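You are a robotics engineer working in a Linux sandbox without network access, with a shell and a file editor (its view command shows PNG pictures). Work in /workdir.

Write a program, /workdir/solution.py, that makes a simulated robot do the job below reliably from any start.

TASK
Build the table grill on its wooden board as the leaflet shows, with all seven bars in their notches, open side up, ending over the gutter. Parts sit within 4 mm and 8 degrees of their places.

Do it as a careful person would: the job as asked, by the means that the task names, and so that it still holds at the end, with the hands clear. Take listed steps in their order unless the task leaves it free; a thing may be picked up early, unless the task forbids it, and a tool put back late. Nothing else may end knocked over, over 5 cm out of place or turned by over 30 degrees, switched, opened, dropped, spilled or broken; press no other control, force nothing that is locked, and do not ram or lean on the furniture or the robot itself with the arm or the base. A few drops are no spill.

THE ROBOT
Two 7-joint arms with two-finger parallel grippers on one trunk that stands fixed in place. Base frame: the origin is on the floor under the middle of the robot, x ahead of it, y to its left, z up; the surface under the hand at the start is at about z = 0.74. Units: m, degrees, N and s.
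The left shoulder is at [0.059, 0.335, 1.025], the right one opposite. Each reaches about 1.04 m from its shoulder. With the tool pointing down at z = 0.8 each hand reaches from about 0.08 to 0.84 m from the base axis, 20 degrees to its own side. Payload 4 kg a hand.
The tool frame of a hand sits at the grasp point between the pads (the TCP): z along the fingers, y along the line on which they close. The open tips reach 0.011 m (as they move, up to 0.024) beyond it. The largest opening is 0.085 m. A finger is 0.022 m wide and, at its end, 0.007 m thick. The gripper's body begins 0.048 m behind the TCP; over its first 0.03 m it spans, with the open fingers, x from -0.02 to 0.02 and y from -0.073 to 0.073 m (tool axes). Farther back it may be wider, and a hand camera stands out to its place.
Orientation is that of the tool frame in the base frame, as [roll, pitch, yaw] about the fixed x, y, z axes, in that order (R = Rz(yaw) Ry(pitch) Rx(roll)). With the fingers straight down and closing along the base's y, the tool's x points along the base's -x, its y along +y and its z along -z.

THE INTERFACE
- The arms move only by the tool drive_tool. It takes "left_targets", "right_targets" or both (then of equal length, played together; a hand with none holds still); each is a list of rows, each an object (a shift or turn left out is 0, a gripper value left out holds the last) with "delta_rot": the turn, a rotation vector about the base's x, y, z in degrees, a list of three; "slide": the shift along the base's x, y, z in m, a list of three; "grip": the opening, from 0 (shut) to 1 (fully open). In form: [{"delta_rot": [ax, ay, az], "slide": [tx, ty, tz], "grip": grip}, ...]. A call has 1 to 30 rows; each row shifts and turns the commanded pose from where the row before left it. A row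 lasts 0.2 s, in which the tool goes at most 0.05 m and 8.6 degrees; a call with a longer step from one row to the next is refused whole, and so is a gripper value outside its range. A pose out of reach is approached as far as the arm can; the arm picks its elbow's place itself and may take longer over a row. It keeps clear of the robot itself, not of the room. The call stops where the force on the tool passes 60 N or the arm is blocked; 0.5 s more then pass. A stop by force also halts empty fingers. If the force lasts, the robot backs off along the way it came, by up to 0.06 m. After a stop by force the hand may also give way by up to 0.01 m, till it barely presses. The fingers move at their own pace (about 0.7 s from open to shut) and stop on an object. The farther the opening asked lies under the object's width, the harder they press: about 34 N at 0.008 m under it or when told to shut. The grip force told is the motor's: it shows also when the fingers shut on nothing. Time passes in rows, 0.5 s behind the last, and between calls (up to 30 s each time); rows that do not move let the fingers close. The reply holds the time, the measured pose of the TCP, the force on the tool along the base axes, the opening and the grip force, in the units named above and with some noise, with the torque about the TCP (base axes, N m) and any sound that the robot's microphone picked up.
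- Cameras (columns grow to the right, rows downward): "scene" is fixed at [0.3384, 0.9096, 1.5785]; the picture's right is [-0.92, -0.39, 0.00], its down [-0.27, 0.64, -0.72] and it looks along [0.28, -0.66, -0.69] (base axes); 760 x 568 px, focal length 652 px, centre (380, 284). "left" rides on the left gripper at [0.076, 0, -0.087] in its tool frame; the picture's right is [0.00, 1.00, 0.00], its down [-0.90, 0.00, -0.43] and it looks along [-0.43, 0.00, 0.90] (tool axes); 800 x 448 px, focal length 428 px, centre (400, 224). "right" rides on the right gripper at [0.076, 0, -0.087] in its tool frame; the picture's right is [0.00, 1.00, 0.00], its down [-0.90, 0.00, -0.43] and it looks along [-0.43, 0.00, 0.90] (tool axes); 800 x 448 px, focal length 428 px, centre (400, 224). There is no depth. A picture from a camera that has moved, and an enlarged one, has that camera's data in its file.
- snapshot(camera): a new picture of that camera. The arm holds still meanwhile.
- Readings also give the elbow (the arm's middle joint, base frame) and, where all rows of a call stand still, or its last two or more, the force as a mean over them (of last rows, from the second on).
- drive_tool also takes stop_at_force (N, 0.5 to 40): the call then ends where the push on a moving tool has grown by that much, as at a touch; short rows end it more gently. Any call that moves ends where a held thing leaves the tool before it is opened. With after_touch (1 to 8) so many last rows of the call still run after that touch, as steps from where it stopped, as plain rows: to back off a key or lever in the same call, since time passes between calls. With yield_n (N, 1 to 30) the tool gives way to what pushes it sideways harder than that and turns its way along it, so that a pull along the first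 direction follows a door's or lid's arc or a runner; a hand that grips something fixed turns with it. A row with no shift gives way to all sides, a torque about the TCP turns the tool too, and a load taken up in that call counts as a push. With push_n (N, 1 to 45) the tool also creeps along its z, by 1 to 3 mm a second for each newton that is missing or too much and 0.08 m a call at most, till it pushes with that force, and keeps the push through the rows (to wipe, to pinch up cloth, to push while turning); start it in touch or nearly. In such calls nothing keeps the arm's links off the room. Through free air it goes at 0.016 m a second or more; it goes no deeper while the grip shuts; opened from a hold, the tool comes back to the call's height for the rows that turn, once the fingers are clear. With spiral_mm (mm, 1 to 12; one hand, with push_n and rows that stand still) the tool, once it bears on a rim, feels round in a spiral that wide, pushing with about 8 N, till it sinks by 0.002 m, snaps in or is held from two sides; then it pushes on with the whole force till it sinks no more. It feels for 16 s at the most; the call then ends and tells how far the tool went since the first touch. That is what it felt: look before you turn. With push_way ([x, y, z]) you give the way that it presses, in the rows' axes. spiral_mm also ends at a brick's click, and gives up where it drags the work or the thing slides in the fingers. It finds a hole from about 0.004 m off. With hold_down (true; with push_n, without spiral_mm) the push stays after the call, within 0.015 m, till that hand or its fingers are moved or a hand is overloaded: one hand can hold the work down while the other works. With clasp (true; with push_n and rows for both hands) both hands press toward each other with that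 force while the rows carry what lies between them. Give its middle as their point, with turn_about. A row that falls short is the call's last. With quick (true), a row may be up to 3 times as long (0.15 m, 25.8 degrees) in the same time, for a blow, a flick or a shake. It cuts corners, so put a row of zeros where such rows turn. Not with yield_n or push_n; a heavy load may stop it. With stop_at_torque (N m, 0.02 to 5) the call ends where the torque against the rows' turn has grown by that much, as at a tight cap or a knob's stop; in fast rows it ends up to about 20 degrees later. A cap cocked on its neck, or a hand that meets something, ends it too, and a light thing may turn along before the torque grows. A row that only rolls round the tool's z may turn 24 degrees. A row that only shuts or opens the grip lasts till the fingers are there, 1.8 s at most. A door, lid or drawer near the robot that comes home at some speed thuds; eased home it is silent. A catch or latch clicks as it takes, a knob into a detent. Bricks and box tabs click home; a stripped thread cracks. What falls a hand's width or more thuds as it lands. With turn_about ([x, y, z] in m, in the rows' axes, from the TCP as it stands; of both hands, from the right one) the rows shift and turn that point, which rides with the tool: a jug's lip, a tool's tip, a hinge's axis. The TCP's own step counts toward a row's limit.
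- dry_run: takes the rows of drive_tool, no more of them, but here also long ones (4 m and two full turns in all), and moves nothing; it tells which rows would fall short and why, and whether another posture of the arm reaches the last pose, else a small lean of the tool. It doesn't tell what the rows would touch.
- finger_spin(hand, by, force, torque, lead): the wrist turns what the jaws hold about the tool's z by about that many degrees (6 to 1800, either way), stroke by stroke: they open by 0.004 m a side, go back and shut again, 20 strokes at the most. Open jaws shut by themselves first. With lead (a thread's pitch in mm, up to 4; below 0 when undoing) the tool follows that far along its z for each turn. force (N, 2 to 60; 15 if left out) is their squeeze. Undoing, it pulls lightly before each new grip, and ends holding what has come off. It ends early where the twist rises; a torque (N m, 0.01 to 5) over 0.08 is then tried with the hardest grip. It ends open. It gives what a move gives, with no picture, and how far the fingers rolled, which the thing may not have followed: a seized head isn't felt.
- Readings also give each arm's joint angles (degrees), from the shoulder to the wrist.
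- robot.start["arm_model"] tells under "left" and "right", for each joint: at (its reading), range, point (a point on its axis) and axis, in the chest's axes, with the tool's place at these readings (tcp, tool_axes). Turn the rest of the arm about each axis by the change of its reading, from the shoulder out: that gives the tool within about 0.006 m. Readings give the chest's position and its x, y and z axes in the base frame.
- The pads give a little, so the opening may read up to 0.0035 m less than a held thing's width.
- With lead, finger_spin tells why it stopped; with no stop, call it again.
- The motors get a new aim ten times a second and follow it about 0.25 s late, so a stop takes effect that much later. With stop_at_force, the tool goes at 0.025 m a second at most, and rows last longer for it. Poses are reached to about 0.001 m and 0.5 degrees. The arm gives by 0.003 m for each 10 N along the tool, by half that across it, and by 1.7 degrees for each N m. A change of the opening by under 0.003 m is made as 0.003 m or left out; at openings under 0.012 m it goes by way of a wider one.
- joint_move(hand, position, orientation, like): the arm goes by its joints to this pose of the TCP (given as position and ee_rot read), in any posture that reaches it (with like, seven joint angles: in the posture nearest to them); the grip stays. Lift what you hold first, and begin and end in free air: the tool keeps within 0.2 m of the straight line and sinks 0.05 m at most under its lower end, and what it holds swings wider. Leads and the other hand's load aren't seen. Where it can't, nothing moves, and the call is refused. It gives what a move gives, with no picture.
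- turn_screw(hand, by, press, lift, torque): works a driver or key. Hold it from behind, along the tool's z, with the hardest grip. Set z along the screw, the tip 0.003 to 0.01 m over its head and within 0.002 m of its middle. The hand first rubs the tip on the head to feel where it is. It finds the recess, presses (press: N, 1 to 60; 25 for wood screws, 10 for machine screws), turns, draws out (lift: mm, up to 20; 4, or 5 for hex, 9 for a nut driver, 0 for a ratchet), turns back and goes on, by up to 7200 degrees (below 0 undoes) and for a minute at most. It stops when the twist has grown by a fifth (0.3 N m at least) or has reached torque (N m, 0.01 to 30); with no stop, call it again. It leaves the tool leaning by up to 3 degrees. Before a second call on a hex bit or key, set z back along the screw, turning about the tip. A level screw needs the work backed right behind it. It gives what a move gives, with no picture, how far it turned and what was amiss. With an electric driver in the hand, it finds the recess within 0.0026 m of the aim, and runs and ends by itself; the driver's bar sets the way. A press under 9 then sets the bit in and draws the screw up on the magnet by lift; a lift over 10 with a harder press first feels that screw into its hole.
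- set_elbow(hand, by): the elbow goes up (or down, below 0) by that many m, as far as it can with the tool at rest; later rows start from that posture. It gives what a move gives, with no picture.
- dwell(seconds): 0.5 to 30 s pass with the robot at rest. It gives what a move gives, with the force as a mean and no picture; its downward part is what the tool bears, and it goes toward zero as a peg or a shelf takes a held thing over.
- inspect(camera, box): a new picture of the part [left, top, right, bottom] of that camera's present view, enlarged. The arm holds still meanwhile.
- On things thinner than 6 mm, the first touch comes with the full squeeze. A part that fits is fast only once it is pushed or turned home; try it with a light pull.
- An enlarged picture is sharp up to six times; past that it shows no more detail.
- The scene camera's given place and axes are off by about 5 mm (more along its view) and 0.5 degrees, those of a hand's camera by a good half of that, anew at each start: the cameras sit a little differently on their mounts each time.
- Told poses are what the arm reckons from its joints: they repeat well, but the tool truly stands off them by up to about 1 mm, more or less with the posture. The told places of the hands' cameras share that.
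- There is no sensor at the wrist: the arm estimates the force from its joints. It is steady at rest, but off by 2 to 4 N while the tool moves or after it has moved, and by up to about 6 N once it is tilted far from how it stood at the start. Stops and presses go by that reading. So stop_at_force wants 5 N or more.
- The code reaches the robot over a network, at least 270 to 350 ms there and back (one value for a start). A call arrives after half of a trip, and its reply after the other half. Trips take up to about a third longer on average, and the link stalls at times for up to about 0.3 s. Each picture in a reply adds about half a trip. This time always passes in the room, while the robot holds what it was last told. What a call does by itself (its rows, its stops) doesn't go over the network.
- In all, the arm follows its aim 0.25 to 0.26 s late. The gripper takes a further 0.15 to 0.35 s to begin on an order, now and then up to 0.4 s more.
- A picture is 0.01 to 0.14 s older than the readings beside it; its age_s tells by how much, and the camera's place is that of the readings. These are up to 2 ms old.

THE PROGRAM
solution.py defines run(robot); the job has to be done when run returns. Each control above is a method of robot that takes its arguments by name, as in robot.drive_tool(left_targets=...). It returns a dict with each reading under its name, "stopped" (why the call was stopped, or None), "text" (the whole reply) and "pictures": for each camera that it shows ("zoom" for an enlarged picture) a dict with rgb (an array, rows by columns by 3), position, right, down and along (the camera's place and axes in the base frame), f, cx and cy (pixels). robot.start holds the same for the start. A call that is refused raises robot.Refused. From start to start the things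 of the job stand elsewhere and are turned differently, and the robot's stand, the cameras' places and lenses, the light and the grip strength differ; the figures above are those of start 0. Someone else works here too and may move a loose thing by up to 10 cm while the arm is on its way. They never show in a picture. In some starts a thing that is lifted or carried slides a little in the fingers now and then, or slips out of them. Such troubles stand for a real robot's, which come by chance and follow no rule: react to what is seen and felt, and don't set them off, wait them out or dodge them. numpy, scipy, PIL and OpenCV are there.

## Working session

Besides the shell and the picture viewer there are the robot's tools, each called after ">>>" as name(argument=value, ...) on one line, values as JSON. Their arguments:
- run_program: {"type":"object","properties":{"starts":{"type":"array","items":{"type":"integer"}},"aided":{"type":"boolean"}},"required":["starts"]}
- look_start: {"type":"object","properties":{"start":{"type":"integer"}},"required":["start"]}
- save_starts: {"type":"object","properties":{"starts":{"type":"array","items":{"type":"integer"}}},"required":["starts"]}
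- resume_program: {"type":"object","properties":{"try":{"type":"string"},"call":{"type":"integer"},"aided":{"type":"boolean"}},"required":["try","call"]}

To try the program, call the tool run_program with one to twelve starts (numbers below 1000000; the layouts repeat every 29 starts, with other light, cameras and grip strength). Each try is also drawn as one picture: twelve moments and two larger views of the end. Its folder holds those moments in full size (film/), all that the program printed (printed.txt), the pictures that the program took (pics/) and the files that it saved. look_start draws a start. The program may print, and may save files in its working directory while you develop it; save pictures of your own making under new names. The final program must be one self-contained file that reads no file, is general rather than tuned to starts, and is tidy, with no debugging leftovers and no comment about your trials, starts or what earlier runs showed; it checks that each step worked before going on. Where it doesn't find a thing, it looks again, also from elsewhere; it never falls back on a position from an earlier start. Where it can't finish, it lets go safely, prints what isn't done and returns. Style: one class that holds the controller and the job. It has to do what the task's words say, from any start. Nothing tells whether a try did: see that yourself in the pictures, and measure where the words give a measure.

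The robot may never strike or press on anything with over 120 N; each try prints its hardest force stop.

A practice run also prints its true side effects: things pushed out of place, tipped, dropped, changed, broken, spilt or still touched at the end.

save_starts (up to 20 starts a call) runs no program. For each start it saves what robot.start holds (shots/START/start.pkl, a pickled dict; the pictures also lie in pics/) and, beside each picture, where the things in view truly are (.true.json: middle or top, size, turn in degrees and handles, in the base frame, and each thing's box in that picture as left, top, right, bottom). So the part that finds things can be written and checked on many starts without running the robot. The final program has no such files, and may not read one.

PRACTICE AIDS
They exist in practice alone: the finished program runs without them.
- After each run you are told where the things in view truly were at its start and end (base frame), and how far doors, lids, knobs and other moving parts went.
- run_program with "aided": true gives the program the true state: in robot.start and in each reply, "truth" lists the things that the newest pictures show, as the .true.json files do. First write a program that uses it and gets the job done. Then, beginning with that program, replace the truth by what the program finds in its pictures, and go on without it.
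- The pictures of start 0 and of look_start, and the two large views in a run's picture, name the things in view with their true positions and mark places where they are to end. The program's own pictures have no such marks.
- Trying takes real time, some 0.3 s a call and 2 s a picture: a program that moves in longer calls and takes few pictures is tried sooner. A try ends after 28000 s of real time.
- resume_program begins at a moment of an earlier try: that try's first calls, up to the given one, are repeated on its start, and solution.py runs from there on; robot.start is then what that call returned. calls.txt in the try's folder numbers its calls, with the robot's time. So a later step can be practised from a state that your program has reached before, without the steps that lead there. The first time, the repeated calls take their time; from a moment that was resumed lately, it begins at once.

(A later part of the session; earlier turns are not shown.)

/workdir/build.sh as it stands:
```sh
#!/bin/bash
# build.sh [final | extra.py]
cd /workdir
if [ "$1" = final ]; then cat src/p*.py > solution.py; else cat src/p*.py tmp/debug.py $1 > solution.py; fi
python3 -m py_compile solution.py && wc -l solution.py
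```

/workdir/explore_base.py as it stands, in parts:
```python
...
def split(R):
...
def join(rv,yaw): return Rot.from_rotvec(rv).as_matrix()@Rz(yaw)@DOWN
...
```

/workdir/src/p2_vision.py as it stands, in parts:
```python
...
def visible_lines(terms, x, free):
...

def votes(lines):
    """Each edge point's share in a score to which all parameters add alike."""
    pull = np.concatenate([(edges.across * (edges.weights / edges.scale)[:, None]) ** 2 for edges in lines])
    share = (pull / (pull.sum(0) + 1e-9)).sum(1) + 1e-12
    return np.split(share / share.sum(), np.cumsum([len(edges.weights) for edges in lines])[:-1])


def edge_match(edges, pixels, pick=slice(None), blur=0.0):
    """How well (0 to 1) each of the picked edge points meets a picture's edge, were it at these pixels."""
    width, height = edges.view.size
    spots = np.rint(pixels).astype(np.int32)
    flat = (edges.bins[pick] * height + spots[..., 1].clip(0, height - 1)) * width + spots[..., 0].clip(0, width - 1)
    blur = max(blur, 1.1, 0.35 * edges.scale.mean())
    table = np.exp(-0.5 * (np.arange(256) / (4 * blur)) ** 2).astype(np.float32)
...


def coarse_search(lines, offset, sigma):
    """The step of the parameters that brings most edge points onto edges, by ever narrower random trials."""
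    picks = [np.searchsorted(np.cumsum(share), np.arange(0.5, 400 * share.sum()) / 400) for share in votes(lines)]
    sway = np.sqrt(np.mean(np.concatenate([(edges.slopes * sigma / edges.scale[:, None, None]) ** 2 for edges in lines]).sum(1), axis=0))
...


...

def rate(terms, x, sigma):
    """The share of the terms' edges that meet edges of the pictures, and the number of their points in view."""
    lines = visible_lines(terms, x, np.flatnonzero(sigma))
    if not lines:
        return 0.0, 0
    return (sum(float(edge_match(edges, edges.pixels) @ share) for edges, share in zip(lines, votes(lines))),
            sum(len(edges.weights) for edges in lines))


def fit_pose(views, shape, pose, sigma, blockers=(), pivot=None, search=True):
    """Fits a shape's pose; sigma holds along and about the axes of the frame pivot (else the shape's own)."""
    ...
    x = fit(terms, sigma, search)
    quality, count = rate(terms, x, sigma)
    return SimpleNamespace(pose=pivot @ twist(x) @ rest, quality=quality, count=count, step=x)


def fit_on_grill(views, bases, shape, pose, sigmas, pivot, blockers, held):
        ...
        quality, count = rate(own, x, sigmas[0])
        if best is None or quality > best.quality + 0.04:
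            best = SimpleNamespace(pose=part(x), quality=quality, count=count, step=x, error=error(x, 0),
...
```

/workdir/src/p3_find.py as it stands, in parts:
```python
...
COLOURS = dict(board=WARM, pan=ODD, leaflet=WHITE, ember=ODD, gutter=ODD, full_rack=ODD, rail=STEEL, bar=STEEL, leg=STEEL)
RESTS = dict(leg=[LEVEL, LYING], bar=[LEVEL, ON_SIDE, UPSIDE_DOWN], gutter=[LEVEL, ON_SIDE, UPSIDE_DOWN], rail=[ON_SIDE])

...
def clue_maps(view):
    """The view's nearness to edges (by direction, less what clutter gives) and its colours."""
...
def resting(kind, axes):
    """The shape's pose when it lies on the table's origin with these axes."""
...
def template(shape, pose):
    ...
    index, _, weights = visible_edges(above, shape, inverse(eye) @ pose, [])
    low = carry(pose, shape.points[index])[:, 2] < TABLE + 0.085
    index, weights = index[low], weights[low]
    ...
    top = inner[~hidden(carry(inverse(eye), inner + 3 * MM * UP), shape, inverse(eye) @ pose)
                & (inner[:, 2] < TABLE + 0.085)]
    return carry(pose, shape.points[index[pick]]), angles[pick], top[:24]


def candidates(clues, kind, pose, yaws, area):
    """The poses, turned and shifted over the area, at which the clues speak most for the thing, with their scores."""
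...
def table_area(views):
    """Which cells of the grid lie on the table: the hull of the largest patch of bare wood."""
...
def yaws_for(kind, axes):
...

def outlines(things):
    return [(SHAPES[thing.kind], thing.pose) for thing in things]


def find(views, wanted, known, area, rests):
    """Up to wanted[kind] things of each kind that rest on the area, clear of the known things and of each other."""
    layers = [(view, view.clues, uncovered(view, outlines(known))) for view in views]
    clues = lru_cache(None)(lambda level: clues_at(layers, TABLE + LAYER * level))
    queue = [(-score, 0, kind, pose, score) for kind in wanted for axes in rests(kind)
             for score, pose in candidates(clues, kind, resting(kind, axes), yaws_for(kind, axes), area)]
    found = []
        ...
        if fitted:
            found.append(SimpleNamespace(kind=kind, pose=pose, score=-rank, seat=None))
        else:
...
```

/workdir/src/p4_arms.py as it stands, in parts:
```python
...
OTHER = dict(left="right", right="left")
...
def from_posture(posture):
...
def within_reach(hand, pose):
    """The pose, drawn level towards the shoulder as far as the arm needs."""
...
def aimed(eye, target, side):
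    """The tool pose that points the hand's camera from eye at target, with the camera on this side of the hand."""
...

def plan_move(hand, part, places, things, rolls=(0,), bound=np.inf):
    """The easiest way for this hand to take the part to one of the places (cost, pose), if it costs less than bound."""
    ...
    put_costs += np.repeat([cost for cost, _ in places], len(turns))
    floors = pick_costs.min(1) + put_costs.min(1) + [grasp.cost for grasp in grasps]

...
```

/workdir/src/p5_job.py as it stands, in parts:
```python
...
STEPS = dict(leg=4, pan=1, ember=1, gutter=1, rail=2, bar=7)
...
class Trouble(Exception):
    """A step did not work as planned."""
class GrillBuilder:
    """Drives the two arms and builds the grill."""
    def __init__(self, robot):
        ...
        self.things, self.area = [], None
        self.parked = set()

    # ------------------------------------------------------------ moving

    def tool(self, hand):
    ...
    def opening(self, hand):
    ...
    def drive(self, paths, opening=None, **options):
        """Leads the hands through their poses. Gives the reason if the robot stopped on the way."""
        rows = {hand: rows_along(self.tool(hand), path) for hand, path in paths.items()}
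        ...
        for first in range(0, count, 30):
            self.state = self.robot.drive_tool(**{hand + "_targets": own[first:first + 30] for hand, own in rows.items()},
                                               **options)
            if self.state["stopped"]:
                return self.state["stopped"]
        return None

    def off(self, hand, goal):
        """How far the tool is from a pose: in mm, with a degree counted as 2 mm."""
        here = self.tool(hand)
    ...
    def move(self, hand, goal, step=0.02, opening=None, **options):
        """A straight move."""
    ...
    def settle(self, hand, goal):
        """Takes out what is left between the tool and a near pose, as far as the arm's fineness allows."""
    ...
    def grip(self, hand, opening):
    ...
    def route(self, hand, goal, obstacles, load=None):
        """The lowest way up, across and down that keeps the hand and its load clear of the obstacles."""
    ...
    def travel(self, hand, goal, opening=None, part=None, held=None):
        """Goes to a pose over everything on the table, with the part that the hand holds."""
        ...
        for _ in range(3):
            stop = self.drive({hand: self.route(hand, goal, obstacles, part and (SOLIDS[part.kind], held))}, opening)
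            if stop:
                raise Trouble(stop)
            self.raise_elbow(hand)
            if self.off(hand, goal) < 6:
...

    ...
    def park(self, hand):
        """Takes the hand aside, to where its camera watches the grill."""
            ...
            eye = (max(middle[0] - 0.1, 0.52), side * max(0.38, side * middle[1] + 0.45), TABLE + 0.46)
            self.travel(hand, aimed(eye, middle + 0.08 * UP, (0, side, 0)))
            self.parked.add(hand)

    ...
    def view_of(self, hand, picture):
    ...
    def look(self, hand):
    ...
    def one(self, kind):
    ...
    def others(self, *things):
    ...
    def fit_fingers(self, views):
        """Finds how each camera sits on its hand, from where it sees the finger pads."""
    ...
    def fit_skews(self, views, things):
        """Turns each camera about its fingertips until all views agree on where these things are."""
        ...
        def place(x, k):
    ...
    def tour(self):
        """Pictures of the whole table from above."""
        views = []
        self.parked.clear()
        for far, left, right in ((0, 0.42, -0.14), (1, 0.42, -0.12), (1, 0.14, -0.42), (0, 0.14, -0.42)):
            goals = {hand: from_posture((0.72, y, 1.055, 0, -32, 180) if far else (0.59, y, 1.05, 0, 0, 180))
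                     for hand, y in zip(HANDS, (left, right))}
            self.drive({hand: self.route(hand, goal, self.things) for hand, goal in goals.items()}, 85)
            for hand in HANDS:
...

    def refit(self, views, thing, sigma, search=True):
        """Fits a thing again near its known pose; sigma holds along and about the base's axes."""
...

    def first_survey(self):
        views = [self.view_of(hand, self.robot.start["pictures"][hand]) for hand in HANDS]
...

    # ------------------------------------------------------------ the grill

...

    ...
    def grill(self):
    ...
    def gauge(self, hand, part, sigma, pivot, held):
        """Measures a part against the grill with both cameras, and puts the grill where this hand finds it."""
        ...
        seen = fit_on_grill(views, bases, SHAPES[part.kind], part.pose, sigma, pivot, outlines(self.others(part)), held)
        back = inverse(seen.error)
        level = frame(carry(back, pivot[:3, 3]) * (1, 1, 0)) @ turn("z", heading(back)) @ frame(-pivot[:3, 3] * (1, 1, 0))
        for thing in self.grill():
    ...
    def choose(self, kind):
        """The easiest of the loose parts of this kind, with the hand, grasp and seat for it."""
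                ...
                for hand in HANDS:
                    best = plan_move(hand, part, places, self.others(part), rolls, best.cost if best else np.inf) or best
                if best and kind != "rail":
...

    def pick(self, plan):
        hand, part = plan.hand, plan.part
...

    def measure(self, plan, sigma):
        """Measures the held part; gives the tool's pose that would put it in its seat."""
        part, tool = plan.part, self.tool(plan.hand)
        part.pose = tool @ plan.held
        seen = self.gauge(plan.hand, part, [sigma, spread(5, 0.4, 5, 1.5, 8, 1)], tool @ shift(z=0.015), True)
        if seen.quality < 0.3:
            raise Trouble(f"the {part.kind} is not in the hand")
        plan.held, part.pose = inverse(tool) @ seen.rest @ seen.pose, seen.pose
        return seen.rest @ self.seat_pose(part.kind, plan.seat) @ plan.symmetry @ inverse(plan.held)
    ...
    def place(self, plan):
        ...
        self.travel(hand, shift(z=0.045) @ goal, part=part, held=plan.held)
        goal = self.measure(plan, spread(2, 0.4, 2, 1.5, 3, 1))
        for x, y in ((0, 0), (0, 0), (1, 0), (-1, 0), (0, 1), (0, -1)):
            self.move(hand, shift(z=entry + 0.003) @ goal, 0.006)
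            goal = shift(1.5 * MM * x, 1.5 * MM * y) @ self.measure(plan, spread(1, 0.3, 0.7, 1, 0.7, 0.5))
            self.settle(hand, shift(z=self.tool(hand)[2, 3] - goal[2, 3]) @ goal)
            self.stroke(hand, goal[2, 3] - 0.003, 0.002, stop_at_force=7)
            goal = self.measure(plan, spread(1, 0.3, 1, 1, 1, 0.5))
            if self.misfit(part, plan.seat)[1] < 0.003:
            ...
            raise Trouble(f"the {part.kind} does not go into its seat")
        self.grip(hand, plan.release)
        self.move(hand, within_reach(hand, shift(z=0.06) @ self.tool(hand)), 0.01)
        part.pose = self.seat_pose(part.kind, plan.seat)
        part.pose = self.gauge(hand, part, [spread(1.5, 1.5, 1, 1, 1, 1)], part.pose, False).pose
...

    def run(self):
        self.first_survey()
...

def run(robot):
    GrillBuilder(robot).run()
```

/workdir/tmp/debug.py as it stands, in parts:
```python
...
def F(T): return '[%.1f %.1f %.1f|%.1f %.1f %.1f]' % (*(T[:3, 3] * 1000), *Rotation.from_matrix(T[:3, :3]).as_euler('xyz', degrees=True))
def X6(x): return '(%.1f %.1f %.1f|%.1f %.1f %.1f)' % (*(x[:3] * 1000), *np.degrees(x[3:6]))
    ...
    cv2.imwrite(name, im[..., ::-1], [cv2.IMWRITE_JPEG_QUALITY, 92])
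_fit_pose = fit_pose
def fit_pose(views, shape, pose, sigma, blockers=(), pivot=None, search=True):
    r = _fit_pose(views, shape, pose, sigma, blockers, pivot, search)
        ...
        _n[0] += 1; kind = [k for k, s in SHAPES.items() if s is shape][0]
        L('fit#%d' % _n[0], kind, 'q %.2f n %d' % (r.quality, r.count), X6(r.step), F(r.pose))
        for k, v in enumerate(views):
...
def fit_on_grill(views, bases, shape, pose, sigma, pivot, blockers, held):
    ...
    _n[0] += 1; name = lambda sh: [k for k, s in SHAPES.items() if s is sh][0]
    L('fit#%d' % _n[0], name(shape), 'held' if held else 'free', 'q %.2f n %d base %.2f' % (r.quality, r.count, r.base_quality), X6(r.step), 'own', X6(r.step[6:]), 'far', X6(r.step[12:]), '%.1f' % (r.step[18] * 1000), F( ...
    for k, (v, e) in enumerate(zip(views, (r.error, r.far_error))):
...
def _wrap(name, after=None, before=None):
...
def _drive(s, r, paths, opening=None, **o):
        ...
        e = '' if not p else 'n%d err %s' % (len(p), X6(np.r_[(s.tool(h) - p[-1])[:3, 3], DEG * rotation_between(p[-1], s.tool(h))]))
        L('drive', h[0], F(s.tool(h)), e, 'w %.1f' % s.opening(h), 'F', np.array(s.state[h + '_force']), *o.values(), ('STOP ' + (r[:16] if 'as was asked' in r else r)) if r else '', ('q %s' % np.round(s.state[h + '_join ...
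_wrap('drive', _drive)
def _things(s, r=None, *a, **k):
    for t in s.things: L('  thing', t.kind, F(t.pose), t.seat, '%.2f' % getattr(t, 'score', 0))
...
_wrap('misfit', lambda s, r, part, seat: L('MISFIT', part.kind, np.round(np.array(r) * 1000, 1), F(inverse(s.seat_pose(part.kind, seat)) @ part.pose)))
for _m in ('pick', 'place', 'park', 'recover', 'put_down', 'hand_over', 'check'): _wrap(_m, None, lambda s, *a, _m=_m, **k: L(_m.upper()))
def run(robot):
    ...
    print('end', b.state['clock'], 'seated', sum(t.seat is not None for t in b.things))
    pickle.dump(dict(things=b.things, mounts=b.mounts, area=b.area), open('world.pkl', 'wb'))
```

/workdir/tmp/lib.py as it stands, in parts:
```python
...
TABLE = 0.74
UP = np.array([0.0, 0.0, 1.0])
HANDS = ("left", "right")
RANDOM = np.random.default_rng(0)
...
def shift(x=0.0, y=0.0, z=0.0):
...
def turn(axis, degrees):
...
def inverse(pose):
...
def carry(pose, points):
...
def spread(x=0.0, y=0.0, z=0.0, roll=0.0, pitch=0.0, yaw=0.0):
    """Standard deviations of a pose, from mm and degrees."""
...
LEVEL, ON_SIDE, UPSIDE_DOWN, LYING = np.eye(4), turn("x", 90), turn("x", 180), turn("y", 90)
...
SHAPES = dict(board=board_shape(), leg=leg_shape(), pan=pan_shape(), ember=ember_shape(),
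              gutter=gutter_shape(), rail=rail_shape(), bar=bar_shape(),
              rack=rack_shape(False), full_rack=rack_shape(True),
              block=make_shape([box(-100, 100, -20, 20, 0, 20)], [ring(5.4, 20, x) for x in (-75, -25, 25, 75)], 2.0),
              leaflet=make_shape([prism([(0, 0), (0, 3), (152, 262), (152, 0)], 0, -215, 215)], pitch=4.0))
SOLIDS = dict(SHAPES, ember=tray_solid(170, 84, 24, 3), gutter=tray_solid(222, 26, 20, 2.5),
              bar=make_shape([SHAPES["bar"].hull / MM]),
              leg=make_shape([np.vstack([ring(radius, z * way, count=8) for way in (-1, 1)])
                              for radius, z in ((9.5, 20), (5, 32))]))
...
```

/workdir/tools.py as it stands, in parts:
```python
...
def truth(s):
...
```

```bash
cd /workdir; python3 -c "
from tools import *
for t in truth(0)[:2]+truth(0)[8:9]+truth(0)[11:12]: print(t)"; python3 - <<'EOF'
p='/workdir/src/p2_vision.py'; s=open(p).read()
i=s.index('def rate('); j=s.index('def fit_pose(')
s=s[:i]+'''def rate(terms, x, sigma):
    """The share of the terms' edges that meet edges of the pictures, and that share for the worst held parameter."""
    lines = visible_lines(terms, x, np.flatnonzero(sigma))
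    if not lines:
        return 0.0, 0.0
    shares = sum(edge_match(edges, edges.pixels) @ share for edges, share in zip(lines, votes(lines)))
    return shares.mean(), shares.min()


'''+s[j:]
i=s.index('def votes('); j=s.index('def edge_match(')
s=s[:i]+'''def votes(lines):
    """Each edge point's share in fixing each of the parameters."""
    pull = np.concatenate([(edges.across * (edges.weights / edges.scale)[:, None]) ** 2 for edges in lines]) + 1e-15
    return np.split(pull / pull.sum(0), np.cumsum([len(edges.weights) for edges in lines])[:-1])


'''+s[j:]
s=s.replace("    picks = [np.searchsorted(np.cumsum(share), np.arange(0.5, 400 * share.sum()) / 400) for share in votes(lines)]",
"    shares = [np.cumsum(share.mean(1)) for share in votes(lines)]\n    picks = [np.searchsorted(share, np.arange(0.5, 400 * share[-1]) / 400) for share in shares]")
s=s.replace("quality, count = rate","quality, weakest = rate").replace("count=count","weakest=weakest").replace("best.quality + 0.04","best.quality + 0.2")
open(p,'w').write(s)

p='/workdir/src/p3_find.py'; s=open(p).read()
s=s.replace("found.append(SimpleNamespace(kind=kind, pose=pose, score=-rank, seat=None))","found.append(thing_at(kind, pose, -rank))")
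s=s.replace('''def outlines(things):''','''def thing_at(kind, pose, score=1.0):
    return SimpleNamespace(kind=kind, pose=pose, score=score, seat=None)


def outlines(things):''')
s=s.replace('''def find(views, wanted, known, area, rests):
    """Up to wanted[kind] things of each kind that rest on the area, clear of the known things and of each other."""''','''def find(views, wanted, known, area, rests, height=0.0):
    """Up to wanted[kind] things of each kind that rest this high over the area, clear of all other things."""''')
s=s.replace('''for kind in wanted for axes in rests(kind)
             for score, pose in candidates(clues, kind, resting(kind, axes), yaws_for(kind, axes), area)]''','''for kind in wanted if wanted[kind] for axes in rests.get(kind, [LEVEL])
             for score, pose in candidates(clues, kind, shift(z=height) @ resting(kind, axes), yaws_for(kind, axes), area)]''')
s=s.replace("low = carry(pose, shape.points[index])[:, 2] < TABLE + 0.085","ceiling = carry(pose, shape.hull)[:, 2].min() + 0.085\n    low = carry(pose, shape.points[index])[:, 2] < ceiling").replace("(inner[:, 2] < TABLE + 0.085)]","(inner[:, 2] < ceiling)]")
s=s.replace("RESTS = dict(leg=[LEVEL, LYING], bar=[LEVEL, ON_SIDE, UPSIDE_DOWN], gutter=[LEVEL, ON_SIDE, UPSIDE_DOWN], rail=[ON_SIDE])",
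"RESTS = dict(leg=[LEVEL, LYING], rail=[ON_SIDE])")
open(p,'w').write(s)

p='/workdir/src/p4_arms.py'; s=open(p).read()
s=s.replace("def plan_move(hand, part, places, things, rolls=(0,), bound=np.inf):","def plan_move(hand, part, places, things, rolls=(0,), bound=np.inf, whim=0.0):")
s=s.replace("    floors = pick_costs.min(1)","    pick_costs += whim * RANDOM.random((len(grasps), 1))\n    floors = pick_costs.min(1)")
open(p,'w').write(s)

p='/workdir/src/p5_job.py'; s=open(p).read()
s=s.replace('''        self.parked = set()

''','''        self.parked, self.holding, self.setbacks = set(), None, 0

''')
s=s.replace('''            self.state = self.robot.drive_tool(**{hand + "_targets": own[first:first + 30] for hand, own in rows.items()},
                                               **options)
            if self.state["stopped"]:
                return self.state["stopped"]
        return None
''','''            self.state = self.robot.drive_tool(**{hand + "_targets": own[first:first + 30] for hand, own in rows.items()},
                                               **options)
            if self.state["stopped"] and not options:
                raise Trouble(self.state["stopped"])
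            if self.state["stopped"]:
                return True
        return False
''').replace('"""Leads the hands through their poses. Gives the reason if the robot stopped on the way."""','"""Leads the hands through their poses. With options that ask for a stop at a touch, tells if it came."""')
s=s.replace('''            stop = self.drive({hand: self.route(hand, goal, obstacles, part and (SOLIDS[part.kind], held))}, opening)
            if stop:
                raise Trouble(stop)
''','''            self.drive({hand: self.route(hand, goal, obstacles, part and (SOLIDS[part.kind], held))}, opening)
''').replace("self.travel(hand, aimed(eye, middle + 0.08 * UP, (0, side, 0)))","self.travel(hand, aimed(eye, middle + 0.08 * UP, (0, side, 0)), 85)")
s=s.replace('''        """Pictures of the whole table from above."""
        views = []
        self.parked.clear()
''','''        """Pictures of the whole table from above, from other places after each setback."""
        views = []
        self.parked.clear()
        back, aside = ((0, 0), (0, 0), (0.05, 0.09), (0.05, -0.09))[self.setbacks % 4]
''').replace('''            goals = {hand: from_posture((0.72, y, 1.055, 0, -32, 180) if far else (0.59, y, 1.05, 0, 0, 180))
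                     for hand, y in zip(HANDS, (left, right))}
''','''            x, lean = (0.72, -32) if far else (0.59, 0)
            goals = {hand: from_posture(np.array((x - back, y + aside, 1.055, 0, lean, 180)))
                     for hand, y in zip(HANDS, (left, right))}
''')
i=s.index('    def first_survey(self)'); j=s.index('    # ------------------------------------------------------------ the grill')
s=s[:i]+'''    def survey(self):
        """Finds the grill as far as it is built, and all the things that lie around it."""
        views, first = [], self.area is None
        if first:
            views = [self.view_of(hand, self.robot.start["pictures"][hand]) for hand in HANDS]
            self.drive({hand: [] for hand in HANDS}, 20)
            narrow = [self.look(hand) for hand in HANDS]
        views += self.tour()
        if first:
            self.fit_fingers(views + narrow)
        for view in views:
            view.clues = clue_maps(view)
        if first:
            self.area = table_area(views)
        self.things = self.grill()
        self.find_grill(views)
        for kinds in (("pan", "leaflet"), ("ember", "gutter", "block", "full_rack" if self.lacking("rail") else "rack"),
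                      ("rail", "bar", "leg")):
            self.things += find(views, {kind: self.lacking(kind) for kind in kinds}, self.things, self.area, RESTS)
            self.find_racked_rails(views)
        for thing in self.others(*self.grill()):
            thing.pose = self.refit(views, thing, spread(1.5, 1.5, yaw=0.7), False).pose

    def lacking(self, kind):
        return STEPS.get(kind, 1) - sum(thing.kind == kind for thing in self.things)

    def find_grill(self, views):
        """Checks that the grill stands where it stood, or else finds it by its board or its pan."""
        base = self.one("pan") or self.one("board")
        seen = base and self.refit(views, base, spread(3, 3, yaw=1.5))
        if not seen or seen.quality < 0.4:
            kind, height = ("pan", base.pose[2, 3] - TABLE) if self.one("pan") else ("board", 0.0)
            found = find(views, {kind: 1}, [], self.area, RESTS, height)
            if not found:
                raise Trouble(f"the grill's {kind} is not to be seen")
            seen = found[0]
            if kind == "board" and seen.pose[0, 1] < 0:
                seen.pose = seen.pose @ turn("z", 180)
        if not base:
            self.things = [seen]
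            self.fit_skews(views, self.things)
            seen.pose = self.refit(views, seen, spread(1.5, 1.5, yaw=0.7), False).pose
            return
        motion = seen.pose @ inverse(base.pose)
        for thing in self.things:
            thing.pose = motion @ thing.pose

    def find_racked_rails(self, views):
        rack = self.one("full_rack")
        if rack:
            rack.kind = "rack"
            rails = [thing_at("rail", rack.pose @ shift(0, y, 0.008)) for y in (0.024, -0.024)]
            for rail in rails:
                seen = fit_pose(views, SHAPES["rail"], rail.pose, spread(3, 1, yaw=0.4), outlines(self.things))
                rail.pose, rail.score = seen.pose, seen.quality
            rails.sort(key=lambda rail: -rail.score)
            self.things += [rail for rail in rails[:self.lacking("rail")] if rail.score > max(0.3, 0.6 * rails[0].score)]

'''+s[j:]
s=s.replace("best.cost if best else np.inf) or best","best.cost if best else np.inf,\n                                     0.7 * self.setbacks) or best")
i=s.index('    def pick(self'); j=s.index('    def measure(self')
s=s[:i]+'''    def check_hold(self, plan):
        if not max(plan.width - 4, 1.3) < self.opening(plan.hand) < plan.width + 3:
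            raise Trouble(f"the {plan.part.kind} is not between the fingers")

    def pick(self, plan):
        hand, part = plan.hand, plan.part
        self.park(OTHER[hand])
        self.travel(hand, shift(z=0.07) @ part.pose @ plan.pick, max(plan.opening, 45))
        seen = self.refit([self.look(hand)], part, spread(2.5, 2.5, yaw=0 if part.kind == "leg" else 1.5))
        if seen.quality < 0.42 or seen.weakest < 0.15:
            raise Trouble(f"the {part.kind} is not where it was")
        part.pose = seen.pose
        plan.origin = part.pose @ plan.pick
        self.move(hand, within_reach(hand, shift(z=0.04) @ plan.origin), opening=plan.opening)
        if self.move(hand, plan.origin, 0.005, stop_at_force=10):
            raise Trouble(f"the hand met something on its way to the {part.kind}")
        self.settle(hand, plan.origin)
        self.holding = plan
        self.grip(hand, 0)
        self.check_hold(plan)
        self.move(hand, within_reach(hand, shift(z=0.03) @ self.tool(hand)), 0.008)
        self.check_hold(plan)

    def let_go(self, hand, opening):
        self.grip(hand, opening)
        self.holding = None
        self.move(hand, within_reach(hand, shift(z=0.06) @ self.tool(hand)), 0.01)

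    def back_off(self):
        """Sets a part that is still held back where it was taken, and takes both hands up."""
        plan, self.holding = self.holding, None
        if plan:
            hand = plan.hand
            if self.opening(hand) > 1.3:
                if self.off(hand, plan.origin) > 5:
                    self.travel(hand, shift(z=0.03) @ plan.origin, part=plan.part, held=plan.held)
                    self.move(hand, shift(z=-0.003) @ plan.origin, 0.003, stop_at_force=7)
                self.let_go(hand, max(plan.opening, self.opening(hand) + 6))
        for hand in HANDS:
            if self.tool(hand)[2, 3] < TABLE + 0.22:
                self.move(hand, within_reach(hand, shift(z=0.06) @ self.tool(hand)), 0.01)

'''+s[j:]
s=s.replace('''        part.pose = tool @ plan.held
        seen = self.gauge(plan.hand, part, [sigma, spread(5, 0.4, 5, 1.5, 8, 1)], tool @ shift(z=0.015), True)
        if seen.quality < 0.3:
            raise Trouble(f"the {part.kind} is not in the hand")
''','''        self.check_hold(plan)
        part.pose = tool @ plan.held
        seen = self.gauge(plan.hand, part, [sigma, spread(5, 0.4, 5, 1.5, 8, 1)], tool @ shift(z=0.015), True)
        if seen.quality < 0.3:
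            raise Trouble(f"the {part.kind} has shifted in the fingers")
''')
s=s.replace('''        back = inverse(seen.error)
''','''        if seen.base_quality < 0.3:
            raise Trouble("the grill is not where it was")
        back = inverse(seen.error)
''')
s=s.replace('''        self.grip(hand, plan.release)
        self.move(hand, within_reach(hand, shift(z=0.06) @ self.tool(hand)), 0.01)
''','''        self.let_go(hand, plan.release)
''')
s=s.replace("spread(2, 0.4, 2, 1.5, 3, 1))","spread(1.2, 0.4, 1, 1.5, 1.5, 0.7))").replace("spread(1, 0.3, 0.7, 1, 0.7, 0.5)","spread(0.7, 0.3, 0.5, 1, 0.7, 0.5)").replace("spread(1, 0.3, 1, 1, 1, 0.5)","spread(0.7, 0.3, 0.7, 1, 1, 0.5)")
i=s.index('    def run(self)'); j=s.index('\n\ndef run(robot)')
s=s[:i]+'''    def to_do(self):
        """The parts that are not in their seats yet, in the leaflet's order."""
        seated = [thing.kind for thing in self.grill()]
        return [kind for kind, count in STEPS.items() for _ in range(count - seated.count(kind))]

    def run(self):
        while self.setbacks < 4:
            try:
                self.back_off()
                self.survey()
                while self.to_do():
                    plan = self.choose(self.to_do()[0])
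                    self.pick(plan)
                    self.place(plan)
                    self.setbacks = 0
                for hand in HANDS:
                    self.park(hand)
                return
            except (Trouble, self.robot.Refused):
                self.setbacks += 1
        print("not done:", ", ".join(self.to_do()))
'''+s[j:]
open(p,'w').write(s)

p='/workdir/tmp/debug.py'; s=open(p).read()
s=s.replace("'q %.2f n %d' % (r.quality, r.count), X6(r.step), F(r.pose))","'q %.2f w %.2f' % (r.quality, r.weakest), X6(r.step), F(r.pose), _true(kind, r.pose))")
s=s.replace("'q %.2f n %d base %.2f' % (r.quality, r.count, r.base_quality), X6(r.step), 'own'","'q %.2f w %.2f base %.2f' % (r.quality, r.weakest, r.base_quality), X6(r.step), _true(name(shape), r.pose), 'own'")
s=s.replace("_fit_pose = fit_pose\n",'''_truths = []
_NAMES = dict(board='grill board', leg='grill leg', pan='fire pan', ember='ember pan', gutter='gutter', rail='notched', bar='channel bar')
def _true(kind, pose):
    if not _truths or kind not in _NAMES: return ''
    P = carry(pose, SHAPES[kind].hull); c = carry(pose, (SHAPES[kind].low + SHAPES[kind].high) / 2)
    T = [t for _, ts in _truths[-2:] for t in ts if _NAMES[kind] in t['name']]
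    if not T: return 'TRUE?'
    t = min(T, key=lambda t: np.linalg.norm(t['centre'] - c))
    return 'TRUE(%.0f %.0f %.0f h%.0f)' % (*(1000 * (t['centre'] - c)), 1000 * (np.ptp(t['foot_top_z']) - np.ptp(P[:, 2])))
class _Spy:
    def __init__(s, robot): s.r = robot
    def __getattr__(s, k):
        f = getattr(s.r, k)
        if k not in ('snapshot', 'inspect'): return f
        def g(**a):
            r = f(**a)
            if r.get('truth'): _truths.append((_B[0].state['clock'], r['truth']))
            return r
        return g
_fit_pose = fit_pose
''')
s=s.replace("GrillBuilder(robot)\n    try","GrillBuilder(_Spy(robot))\n    try").replace("area=b.area)","area=b.area, truths=_truths)")
s=s.replace("('STOP ' + (r[:16] if 'as was asked' in r else r)) if r else ''","('STOP ' + s.state['stopped'][:(16 if 'as was asked' in s.state['stopped'] else 300)]) if r else ''")
s=s.replace("'recover', ","'back_off', ").replace("_wrap('drive', _drive)","_wrap('drive', _drive)\nfor _m in ('check_hold', 'gauge', 'settle', 'travel', 'find_grill'): _wrap(_m)")
open(p,'w').write(s)
EOF
./build.sh
```

```text
{'name': 'wooden grill board', 'centre': [0.639, 0.139, 0.752], 'size': [0.27, 0.18, 0.024], 'yaw': 109.0, 'tilt': 0, 'foot_top_z': [0.74, 0.764], 'box': [335, 234, 446, 355]}
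{'name': 'steel grill leg', 'centre': [0.431, 0.265, 0.772], 'size': [0.019, 0.019, 0.064], 'yaw': 55.0, 'tilt': 0, 'foot_top_z': [0.74, 0.804], 'box': [480, 355, 495, 385]}
{'name': 'notched rail', 'centre': [0.692, -0.192, 0.765], 'size': [0.264, 0.004, 0.035], 'yaw': -87.0, 'tilt': 0, 'foot_top_z': [0.748, 0.783], 'box': [410, 155, 447, 218]}
{'name': 'steel channel bar', 'centre': [0.405, -0.031, 0.748], 'size': [0.016, 0.164, 0.016], 'yaw': 179.0, 'tilt': 0, 'foot_top_z': [0.74, 0.756], 'box': [529, 238, 561, 300]}
1359 solution.py
```

>>> run_program(starts=[14,11,1], aided=true)

```text
start 14: the program ran to its end; ended at 276 s after 134 calls; force stops 0; side effects: none; picture: runs/013_start14/film.png
truly, at the start (base frame, m): wooden grill board middle [0.612, 0.013, 0.752], turned -90.0 degrees; steel grill leg middle [0.433, 0.181, 0.772], turned 70.0 degrees; steel grill leg middle [0.674, -0.159, 0.772], turned 74.0 degrees; steel grill leg middle [0.682, 0.191, 0.772], turned -143.0 degrees; steel grill leg middle [0.427, 0.14, 0.772], turned 90.0 degrees; black fire pan middle [0.765, 0.4, 0.78], turned -138.0 degrees; brown ember pan middle [0.51, 0.348, 0.752], turned -120.0 degrees; brass grease gutter middle [0.775, 0.038, 0.75], turned -96.0 degrees; notched rail middle [0.664, -0.358, 0.765], turned -87.0 degrees; notched rail middle [0.712, -0.355, 0.765], turned -87.0 degrees; steel channel bar middle [0.513, -0.164, 0.748], turned -94.0 degrees; steel channel bar middle [0.53, -0.231, 0.748], turned -89.0 degrees; steel channel bar middle [0.515, -0.265, 0.748], turned -89.0 degrees; steel channel bar middle [0.541, -0.311, 0.748], turned -83.0 degrees; steel channel bar middle [0.539, -0.359, 0.748], turned -91.0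 degrees; steel channel bar middle [0.53, -0.523, 0.748], turned -110.0 degrees
truly, at the end (base frame, m): wooden grill board middle [0.612, 0.013, 0.752], turned -90.0 degrees; steel grill leg middle [0.552, 0.118, 0.784], turned -20.0 degrees; steel grill leg middle [0.551, -0.092, 0.784], turned 92.0 degrees; steel grill leg middle [0.673, 0.117, 0.784], turned -128.0 degrees; steel grill leg middle [0.49, 0.106, 0.75], turned -129.0 degrees; black fire pan middle [0.765, 0.4, 0.78], turned -138.0 degrees; brown ember pan middle [0.51, 0.348, 0.752], turned -120.0 degrees; brass grease gutter middle [0.775, 0.038, 0.75], turned -96.0 degrees; notched rail middle [0.664, -0.358, 0.765], turned -87.0 degrees; notched rail middle [0.712, -0.355, 0.765], turned -87.0 degrees; steel channel bar middle [0.513, -0.164, 0.748], turned -94.0 degrees; steel channel bar middle [0.53, -0.231, 0.748], turned -89.0 degrees; steel channel bar middle [0.515, -0.265, 0.748], turned -89.0 degrees; steel channel bar middle [0.541, -0.311, 0.748], turned -83.0 degrees; steel channel bar middle [0.539, -0.359, 0.748], turned -91.0 degrees; steel channel bar middle [0.53, -0.523, 0.748], turned -110.0 degrees
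57 TROUBLE drive stopped in row 5 (left hand): the held thing left the tool; the commanded pose is now the measured one
solution.py:1334: UserWarning: Gimbal lock detected. Setting third angle to zero since it is not possible to uniquely determine all angles.
  if after: after(self, r, *a, **k)
198 TROUBLE choose no leg can be reached
219 TROUBLE choose no leg can be reached
248 TROUBLE choose no leg can be reached
274 TROUBLE choose no leg can be reached
not done: leg, pan, ember, gutter, rail, rail, bar, bar, bar, bar, bar, bar, bar
end 274.4 seated 3

start 11: the program ran to its end; ended at 423 s after 192 calls; force stops 4, the hardest at 85 N; side effects: none; picture: runs/013_start11/film.png
truly, at the start (base frame, m): wooden grill board middle [0.636, -0.01, 0.752], turned -90.0 degrees; steel grill leg middle [0.514, 0.119, 0.772], turned 165.0 degrees; steel grill leg middle [0.705, 0.241, 0.772], turned -166.0 degrees; steel grill leg middle [0.424, -0.16, 0.772], turned 97.0 degrees; steel grill leg middle [0.518, -0.363, 0.772], turned 26.0 degrees; black fire pan middle [0.731, 0.405, 0.78], turned -165.0 degrees; brown ember pan middle [0.498, 0.246, 0.752], turned -82.0 degrees; brass grease gutter middle [0.755, 0.0, 0.75], turned -90.0 degrees; notched rail middle [0.683, -0.319, 0.765], turned -83.0 degrees; notched rail middle [0.73, -0.313, 0.765], turned -83.0 degrees; steel channel bar middle [0.551, -0.18, 0.748], turned -86.0 degrees; steel channel bar middle [0.526, -0.22, 0.748], turned -91.0 degrees; steel channel bar middle [0.534, -0.265, 0.748], turned -90.0 degrees; steel channel bar middle [0.542, -0.322, 0.748], turned -94.0 degrees; steel channel bar middle [0.414, -0.335, 0.748], turned 0.0 degrees; steel channel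 bar middle [0.521, -0.406, 0.748], turned -86.0 degrees
truly, at the end (base frame, m): wooden grill board middle [0.636, -0.01, 0.752], turned -90.0 degrees; steel grill leg middle [0.576, 0.095, 0.784], turned 75.0 degrees; steel grill leg middle [0.696, 0.094, 0.784], turned -136.0 degrees; steel grill leg middle [0.575, -0.115, 0.784], turned 111.0 degrees; steel grill leg middle [0.695, -0.115, 0.784], turned -4.0 degrees; black fire pan middle [0.62, -0.01, 0.844], turned -91.0 degrees; brown ember pan middle [0.638, -0.01, 0.819], turned -90.0 degrees; brass grease gutter middle [0.755, 0.0, 0.75], turned -90.0 degrees; notched rail middle [0.683, -0.319, 0.765], turned -83.0 degrees; notched rail middle [0.73, -0.313, 0.765], turned -83.0 degrees; steel channel bar middle [0.551, -0.18, 0.748], turned -86.0 degrees; steel channel bar middle [0.526, -0.22, 0.748], turned -91.0 degrees; steel channel bar middle [0.534, -0.265, 0.748], turned -90.0 degrees; steel channel bar middle [0.542, -0.322, 0.748], turned -94.0 degrees; steel channel bar middle [0.414, -0.335, 0.748], turned 0.0 degrees; steel channel bar middle [0.521, -0.406, 0.748], turned -86.0 degrees
286 TROUBLE drive stopped in row 10 (right hand): the force on the tool passed its limit at 85 N (the readings are from after th
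332 TROUBLE drive stopped in row 11 (right hand): the force on the tool passed its limit at 78 N (the readings are from after th
378 TROUBLE drive stopped in row 11 (right hand): the force on the tool passed its limit at 78 N (the readings are from after th
423 TROUBLE drive stopped in row 11 (left hand): the force on the tool passed its limit at 84 N (the readings are from after the
not done: gutter, rail, rail, bar, bar, bar, bar, bar, bar, bar
end 422.8 seated 6

start 1: the program ran to its end; ended at 800 s after 381 calls; force stops 0; side effects: none; picture: runs/013_start1/film.png
truly, at the start (base frame, m): wooden grill board middle [0.605, 0.113, 0.752], turned -92.0 degrees; steel grill leg middle [0.441, 0.289, 0.772], turned -16.0 degrees; steel grill leg middle [0.585, -0.06, 0.772], turned -54.0 degrees; steel grill leg middle [0.488, -0.055, 0.772], turned -53.0 degrees; steel grill leg middle [0.427, 0.074, 0.772], turned 25.0 degrees; black fire pan middle [0.755, 0.503, 0.78], turned 107.0 degrees; brown ember pan middle [0.507, 0.454, 0.752], turned -90.0 degrees; brass grease gutter middle [0.783, 0.01, 0.75], turned 91.0 degrees; notched rail middle [0.674, -0.178, 0.765], turned -93.0 degrees; notched rail middle [0.722, -0.181, 0.765], turned -93.0 degrees; steel channel bar middle [0.413, -0.204, 0.748], turned 175.0 degrees; steel channel bar middle [0.54, -0.124, 0.748], turned -89.0 degrees; steel channel bar middle [0.535, -0.201, 0.748], turned -79.0 degrees; steel channel bar middle [0.89, -0.263, 0.748], turned -49.0 degrees; steel channel bar middle [0.545, -0.466, 0.748], turned 66.0 degrees; steel channel bar middle [0.534, -0.279, 0.748], turned -95.0 degrees
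truly, at the end (base frame, m): wooden grill board middle [0.605, 0.113, 0.752], turned -92.0 degrees; steel grill leg middle [0.549, 0.219, 0.784], turned -108.0 degrees; steel grill leg middle [0.542, 0.01, 0.784], turned -42.0 degrees; steel grill leg middle [0.662, 0.006, 0.784], turned -70.0 degrees; steel grill leg middle [0.669, 0.216, 0.784], turned 99.0 degrees; black fire pan middle [0.59, 0.113, 0.844], turned -92.0 degrees; brown ember pan middle [0.606, 0.112, 0.819], turned 88.0 degrees; brass grease gutter middle [0.512, 0.116, 0.841], turned 89.0 degrees; notched rail middle [0.654, 0.111, 0.851], turned -92.0 degrees; notched rail middle [0.558, 0.115, 0.851], turned -92.0 degrees; steel channel bar middle [0.599, 0.146, 0.868], turned -92.0 degrees; steel channel bar middle [0.601, 0.212, 0.868], turned -92.0 degrees; steel channel bar middle [0.6, 0.179, 0.868], turned -92.0 degrees; steel channel bar middle [0.596, 0.047, 0.868], turned -92.0 degrees; steel channel bar middle [0.595, 0.014, 0.868], turned 88.0 degrees; steel channel bar middle [0.597, 0.113, 0.868], turned 88.0 degrees
201 TROUBLE pick the pan is not where it was
end 799.5 seated 16
```

```bash
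cd /workdir; echo == 14; awk '$1>45 && $1<80' runs/013_start14/log.txt | grep -v thing | cut -c1-220; grep "thing leg" runs/013_start14/log.txt | sed -n '5,12p'; echo == 11;  awk '$1>270 && $1<292' runs/013_start11/log.txt | cut -c1-330; grep -E "PLAN gutter" runs/013_start11/log.txt | cut -c1-200; echo == 1; awk '$1>190 && $1<240' runs/013_start1/log.txt | grep -E "pan|TROU" | cut -c1-220
```

```text
== 14
  46.8    drive l [426.4 140.2 860.0|-179.8 0.1 -90.2] n21 err (-0.5 -0.3 -0.4|0.1 -0.2 -0.1) w 45.2 F [-0.4  1.6  0.7]  q [ 23  28  -6 109   4  44  59]  
  46.8   fit#1 leg q 0.69 w 0.68 (-0.0 -0.2 0.0|0.0 0.0 0.0) [426.8 140.3 772.0|0.0 0.0 -0.1] TRUE(0 -0 0 h0)
  49.1   drive l [426.6 140.3 830.4|-179.8 0.1 -90.2] n2 err (-0.2 -0.0 0.0|0.1 -0.2 -0.1) w 39.2 F [ 0.3  0.5 -0.6]    
  51.9   drive l [427.1 140.3 790.7|-179.9 0.2 -90.1] n9 err (0.3 -0.0 0.3|0.2 -0.1 -0.0) w 39.2 F [-0.1  0.8  0.7] 10  q [ 24  36  -4 112   5  32  58]  
  53.6   drive l [427.0 140.4 791.0|179.9 0.2 -89.8]  w 18.8 F [-0.5  0.8  0.4]    
  55.4   drive l [426.9 140.2 821.0|179.9 0.2 -89.8] n4 err (-0.1 -0.2 -0.0|0.0 -0.0 0.0) w 18.8 F [ 0.3  1.  -1.3]    
  55.4  PLACE
  57.2  BACK_OFF
  59.4   drive l [506.7 126.7 907.9|179.7 -0.3 -90.4] n6 err (-0.1 -0.2 0.1|-0.0 -0.1 0.0) w 0.0 F [ 0.   2.2 -0.2]    
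  59.4  SURVEY
  64.4   drive l [590.0 420.8 1053.9|179.8 0.2 -0.1] n19 err (0.0 0.8 -1.1|-0.2 0.2 -0.1) w 84.8 F [ 0.2  1.2 -0.3]  q [  0  33  19  61 -10  88  17]  
  64.4   drive r [589.4 -140.0 1054.7|-179.9 0.0 -0.2] n18 err (-0.6 0.0 -0.3|0.1 -0.0 -0.2) w 85.2 F [1.4 0.9 0.9]  q [ 22  36   6  54  -4  90 -18]  
  68.2   drive l [720.0 420.0 1056.1|-179.9 -32.2 -0.2] n6 err (0.0 0.0 1.1|0.1 -0.2 -0.1) w 84.8 F [-0.8  1.3  0.6]    
  68.2   drive r [720.1 -120.5 1055.2|179.9 -32.0 0.1] n5 err (0.1 -0.5 0.2|-0.1 -0.0 0.0) w 85.2 F [-0.4 -0.2  0.7]    
  72.7   drive l [719.5 139.6 1054.9|-180.0 -32.2 0.4] n9 err (-0.5 -0.4 -0.1|0.0 -0.2 0.4) w 84.8 F [-1.   2.3  2.1]  q [ 35  33  25  71  -5  48 -15]  
  72.7   drive r [720.4 -420.4 1055.7|179.9 -32.0 0.2] n9 err (0.4 -0.4 0.5|-0.1 -0.0 0.1) w 85.2 F [-0.6  1.2  1.1]  q [-10  28   1  76  -8  44  15]  
  76.3   drive l [590.6 139.9 1055.5|180.0 0.3 0.0] n5 err (0.6 -0.1 0.5|-0.0 0.3 0.0) w 84.8 F [0.4 1.3 0.3]    
  76.3   drive r [589.6 -419.5 1055.4|179.8 0.0 0.1] n5 err (-0.4 0.5 -0.3|-0.2 -0.0 0.1) w 85.2 F [ 0.8  0.3 -0.1]    
  76.3  mounts ['[1.6 -1.4 4.4|0.2 0.1 0.1]', '[-0.5 -2.1 -3.4|0.1 0.2 -0.1]'] cpu 12.9
  76.3  PLAN leg left cost 0.2 seat 0 open 39 31 part [432.4 181.5 772.0|0.0 0.0 -0.1] pick [433.9 182.4 790.2|180.0 10.0 29.9] held [1.4 0.0 18.3|180.0 -10.0 180.0] cpu 0.3
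  76.3  PICK
  76.3   PARK
  76.3    thing leg [432.4 181.5 772.0|0.0 0.0 -0.1] None 0.59
  76.3    thing leg [682.2 190.5 772.0|0.0 0.0 0.1] None 0.58
  76.3    thing leg [673.8 -159.6 772.0|0.0 0.0 0.1] None 0.54
  76.3    thing leg [489.5 106.0 749.5|-141.4 90.0 0.0] None 0.35
 219.2    thing leg [552.6 118.2 784.0|0.0 0.0 -90.5] 0 0.59
 219.2    thing leg [672.6 117.3 784.0|0.0 0.0 -90.5] 1 0.58
 219.2    thing leg [550.9 -91.7 784.0|0.0 0.0 -90.5] 2 0.54
 219.2    thing leg [489.8 105.8 749.5|-141.1 90.0 0.0] None 0.36
== 11
 273.2     drive l [548.8 333.1 1152.6|164.1 22.7 84.0] n37 err (-0.2 -1.8 0.6|-0.1 0.1 0.3) w 84.8 F [ 3.6 -1.8 -0.4]  q [ -6  17  16  74 -32  86 -65]  
 282.9    drive r [763.6 -56.8 868.4|-179.3 -29.6 89.5] n39 err (-1.4 -1.3 24.9|-0.4 0.6 -0.1) w 46.8 F [-0.6 -2.4 30.9]  q [  8  74 -16  18 -14  83  80]  
 286.1     TROUBLE in drive : stopped in row 10 (right hand): the force on the tool passed its limit at 85 N (the readings are from after the stop); the commanded pose is now the measured one
 286.1  BACK_OFF
 288.5   drive r [753.2 -62.0 927.1|178.8 -30.0 89.4] n7 err (14.2 -0.1 0.3|1.5 -3.5 -0.4) w 45.1 F [ 0.  -0.1  2.2]    
 288.5  SURVEY
 260.1  PLAN gutter right cost 6.1 seat 0 open 10.5 14.5 part [754.8 0.4 740.0|0.0 0.0 89.9] pick [766.5 -55.3 773.5|180.0 -30.0 89.9] held [31.5 -11.8 56.8|180.0 30.0 180.0] cpu 2.0
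 306.4  PLAN gutter right cost 6.3 seat 0 open 10.5 14.5 part [755.8 -0.3 740.0|0.0 0.0 90.3] pick [767.8 -55.9 773.5|180.0 -30.0 90.3] held [31.5 -11.7 56.8|180.0 -30.0 0.0] cpu 1.9
 352.7  PLAN gutter right cost 6.0 seat 0 open 10.5 14.5 part [755.3 0.1 740.0|0.0 0.0 90.1] pick [767.1 -55.5 773.5|180.0 -30.0 90.1] held [31.5 -11.7 56.8|180.0 -30.0 0.0] cpu 1.9
 397.1  PLAN gutter left cost 6.2 seat 0 open 10.5 14.5 part [755.1 -0.7 740.0|0.0 0.0 90.1] pick [766.8 55.0 773.5|-180.0 -30.0 -89.9] held [31.5 11.8 56.8|180.0 30.0 180.0] cpu 2.0
== 1
 200.8   fit#21 pan q 0.08 w 0.05 (5.5 3.4 0.0|0.0 0.0 0.6) [745.6 502.1 740.0|0.0 0.0 108.0] TRUE(-6 -4 0 h0)
 200.8   TROUBLE in pick : the pan is not where it was
 221.5    thing pan [838.5 496.9 740.0|0.0 0.0 108.2] None 0.34
 221.5  PLAN pan left cost 3.5 seat 0 open 23 15 part [838.5 496.9 740.0|0.0 0.0 108.2] pick [769.9 453.4 814.3|180.0 20.0 108.2] held [44.1 78.7 63.0|180.0 20.0 0.0] cpu 0.0
```

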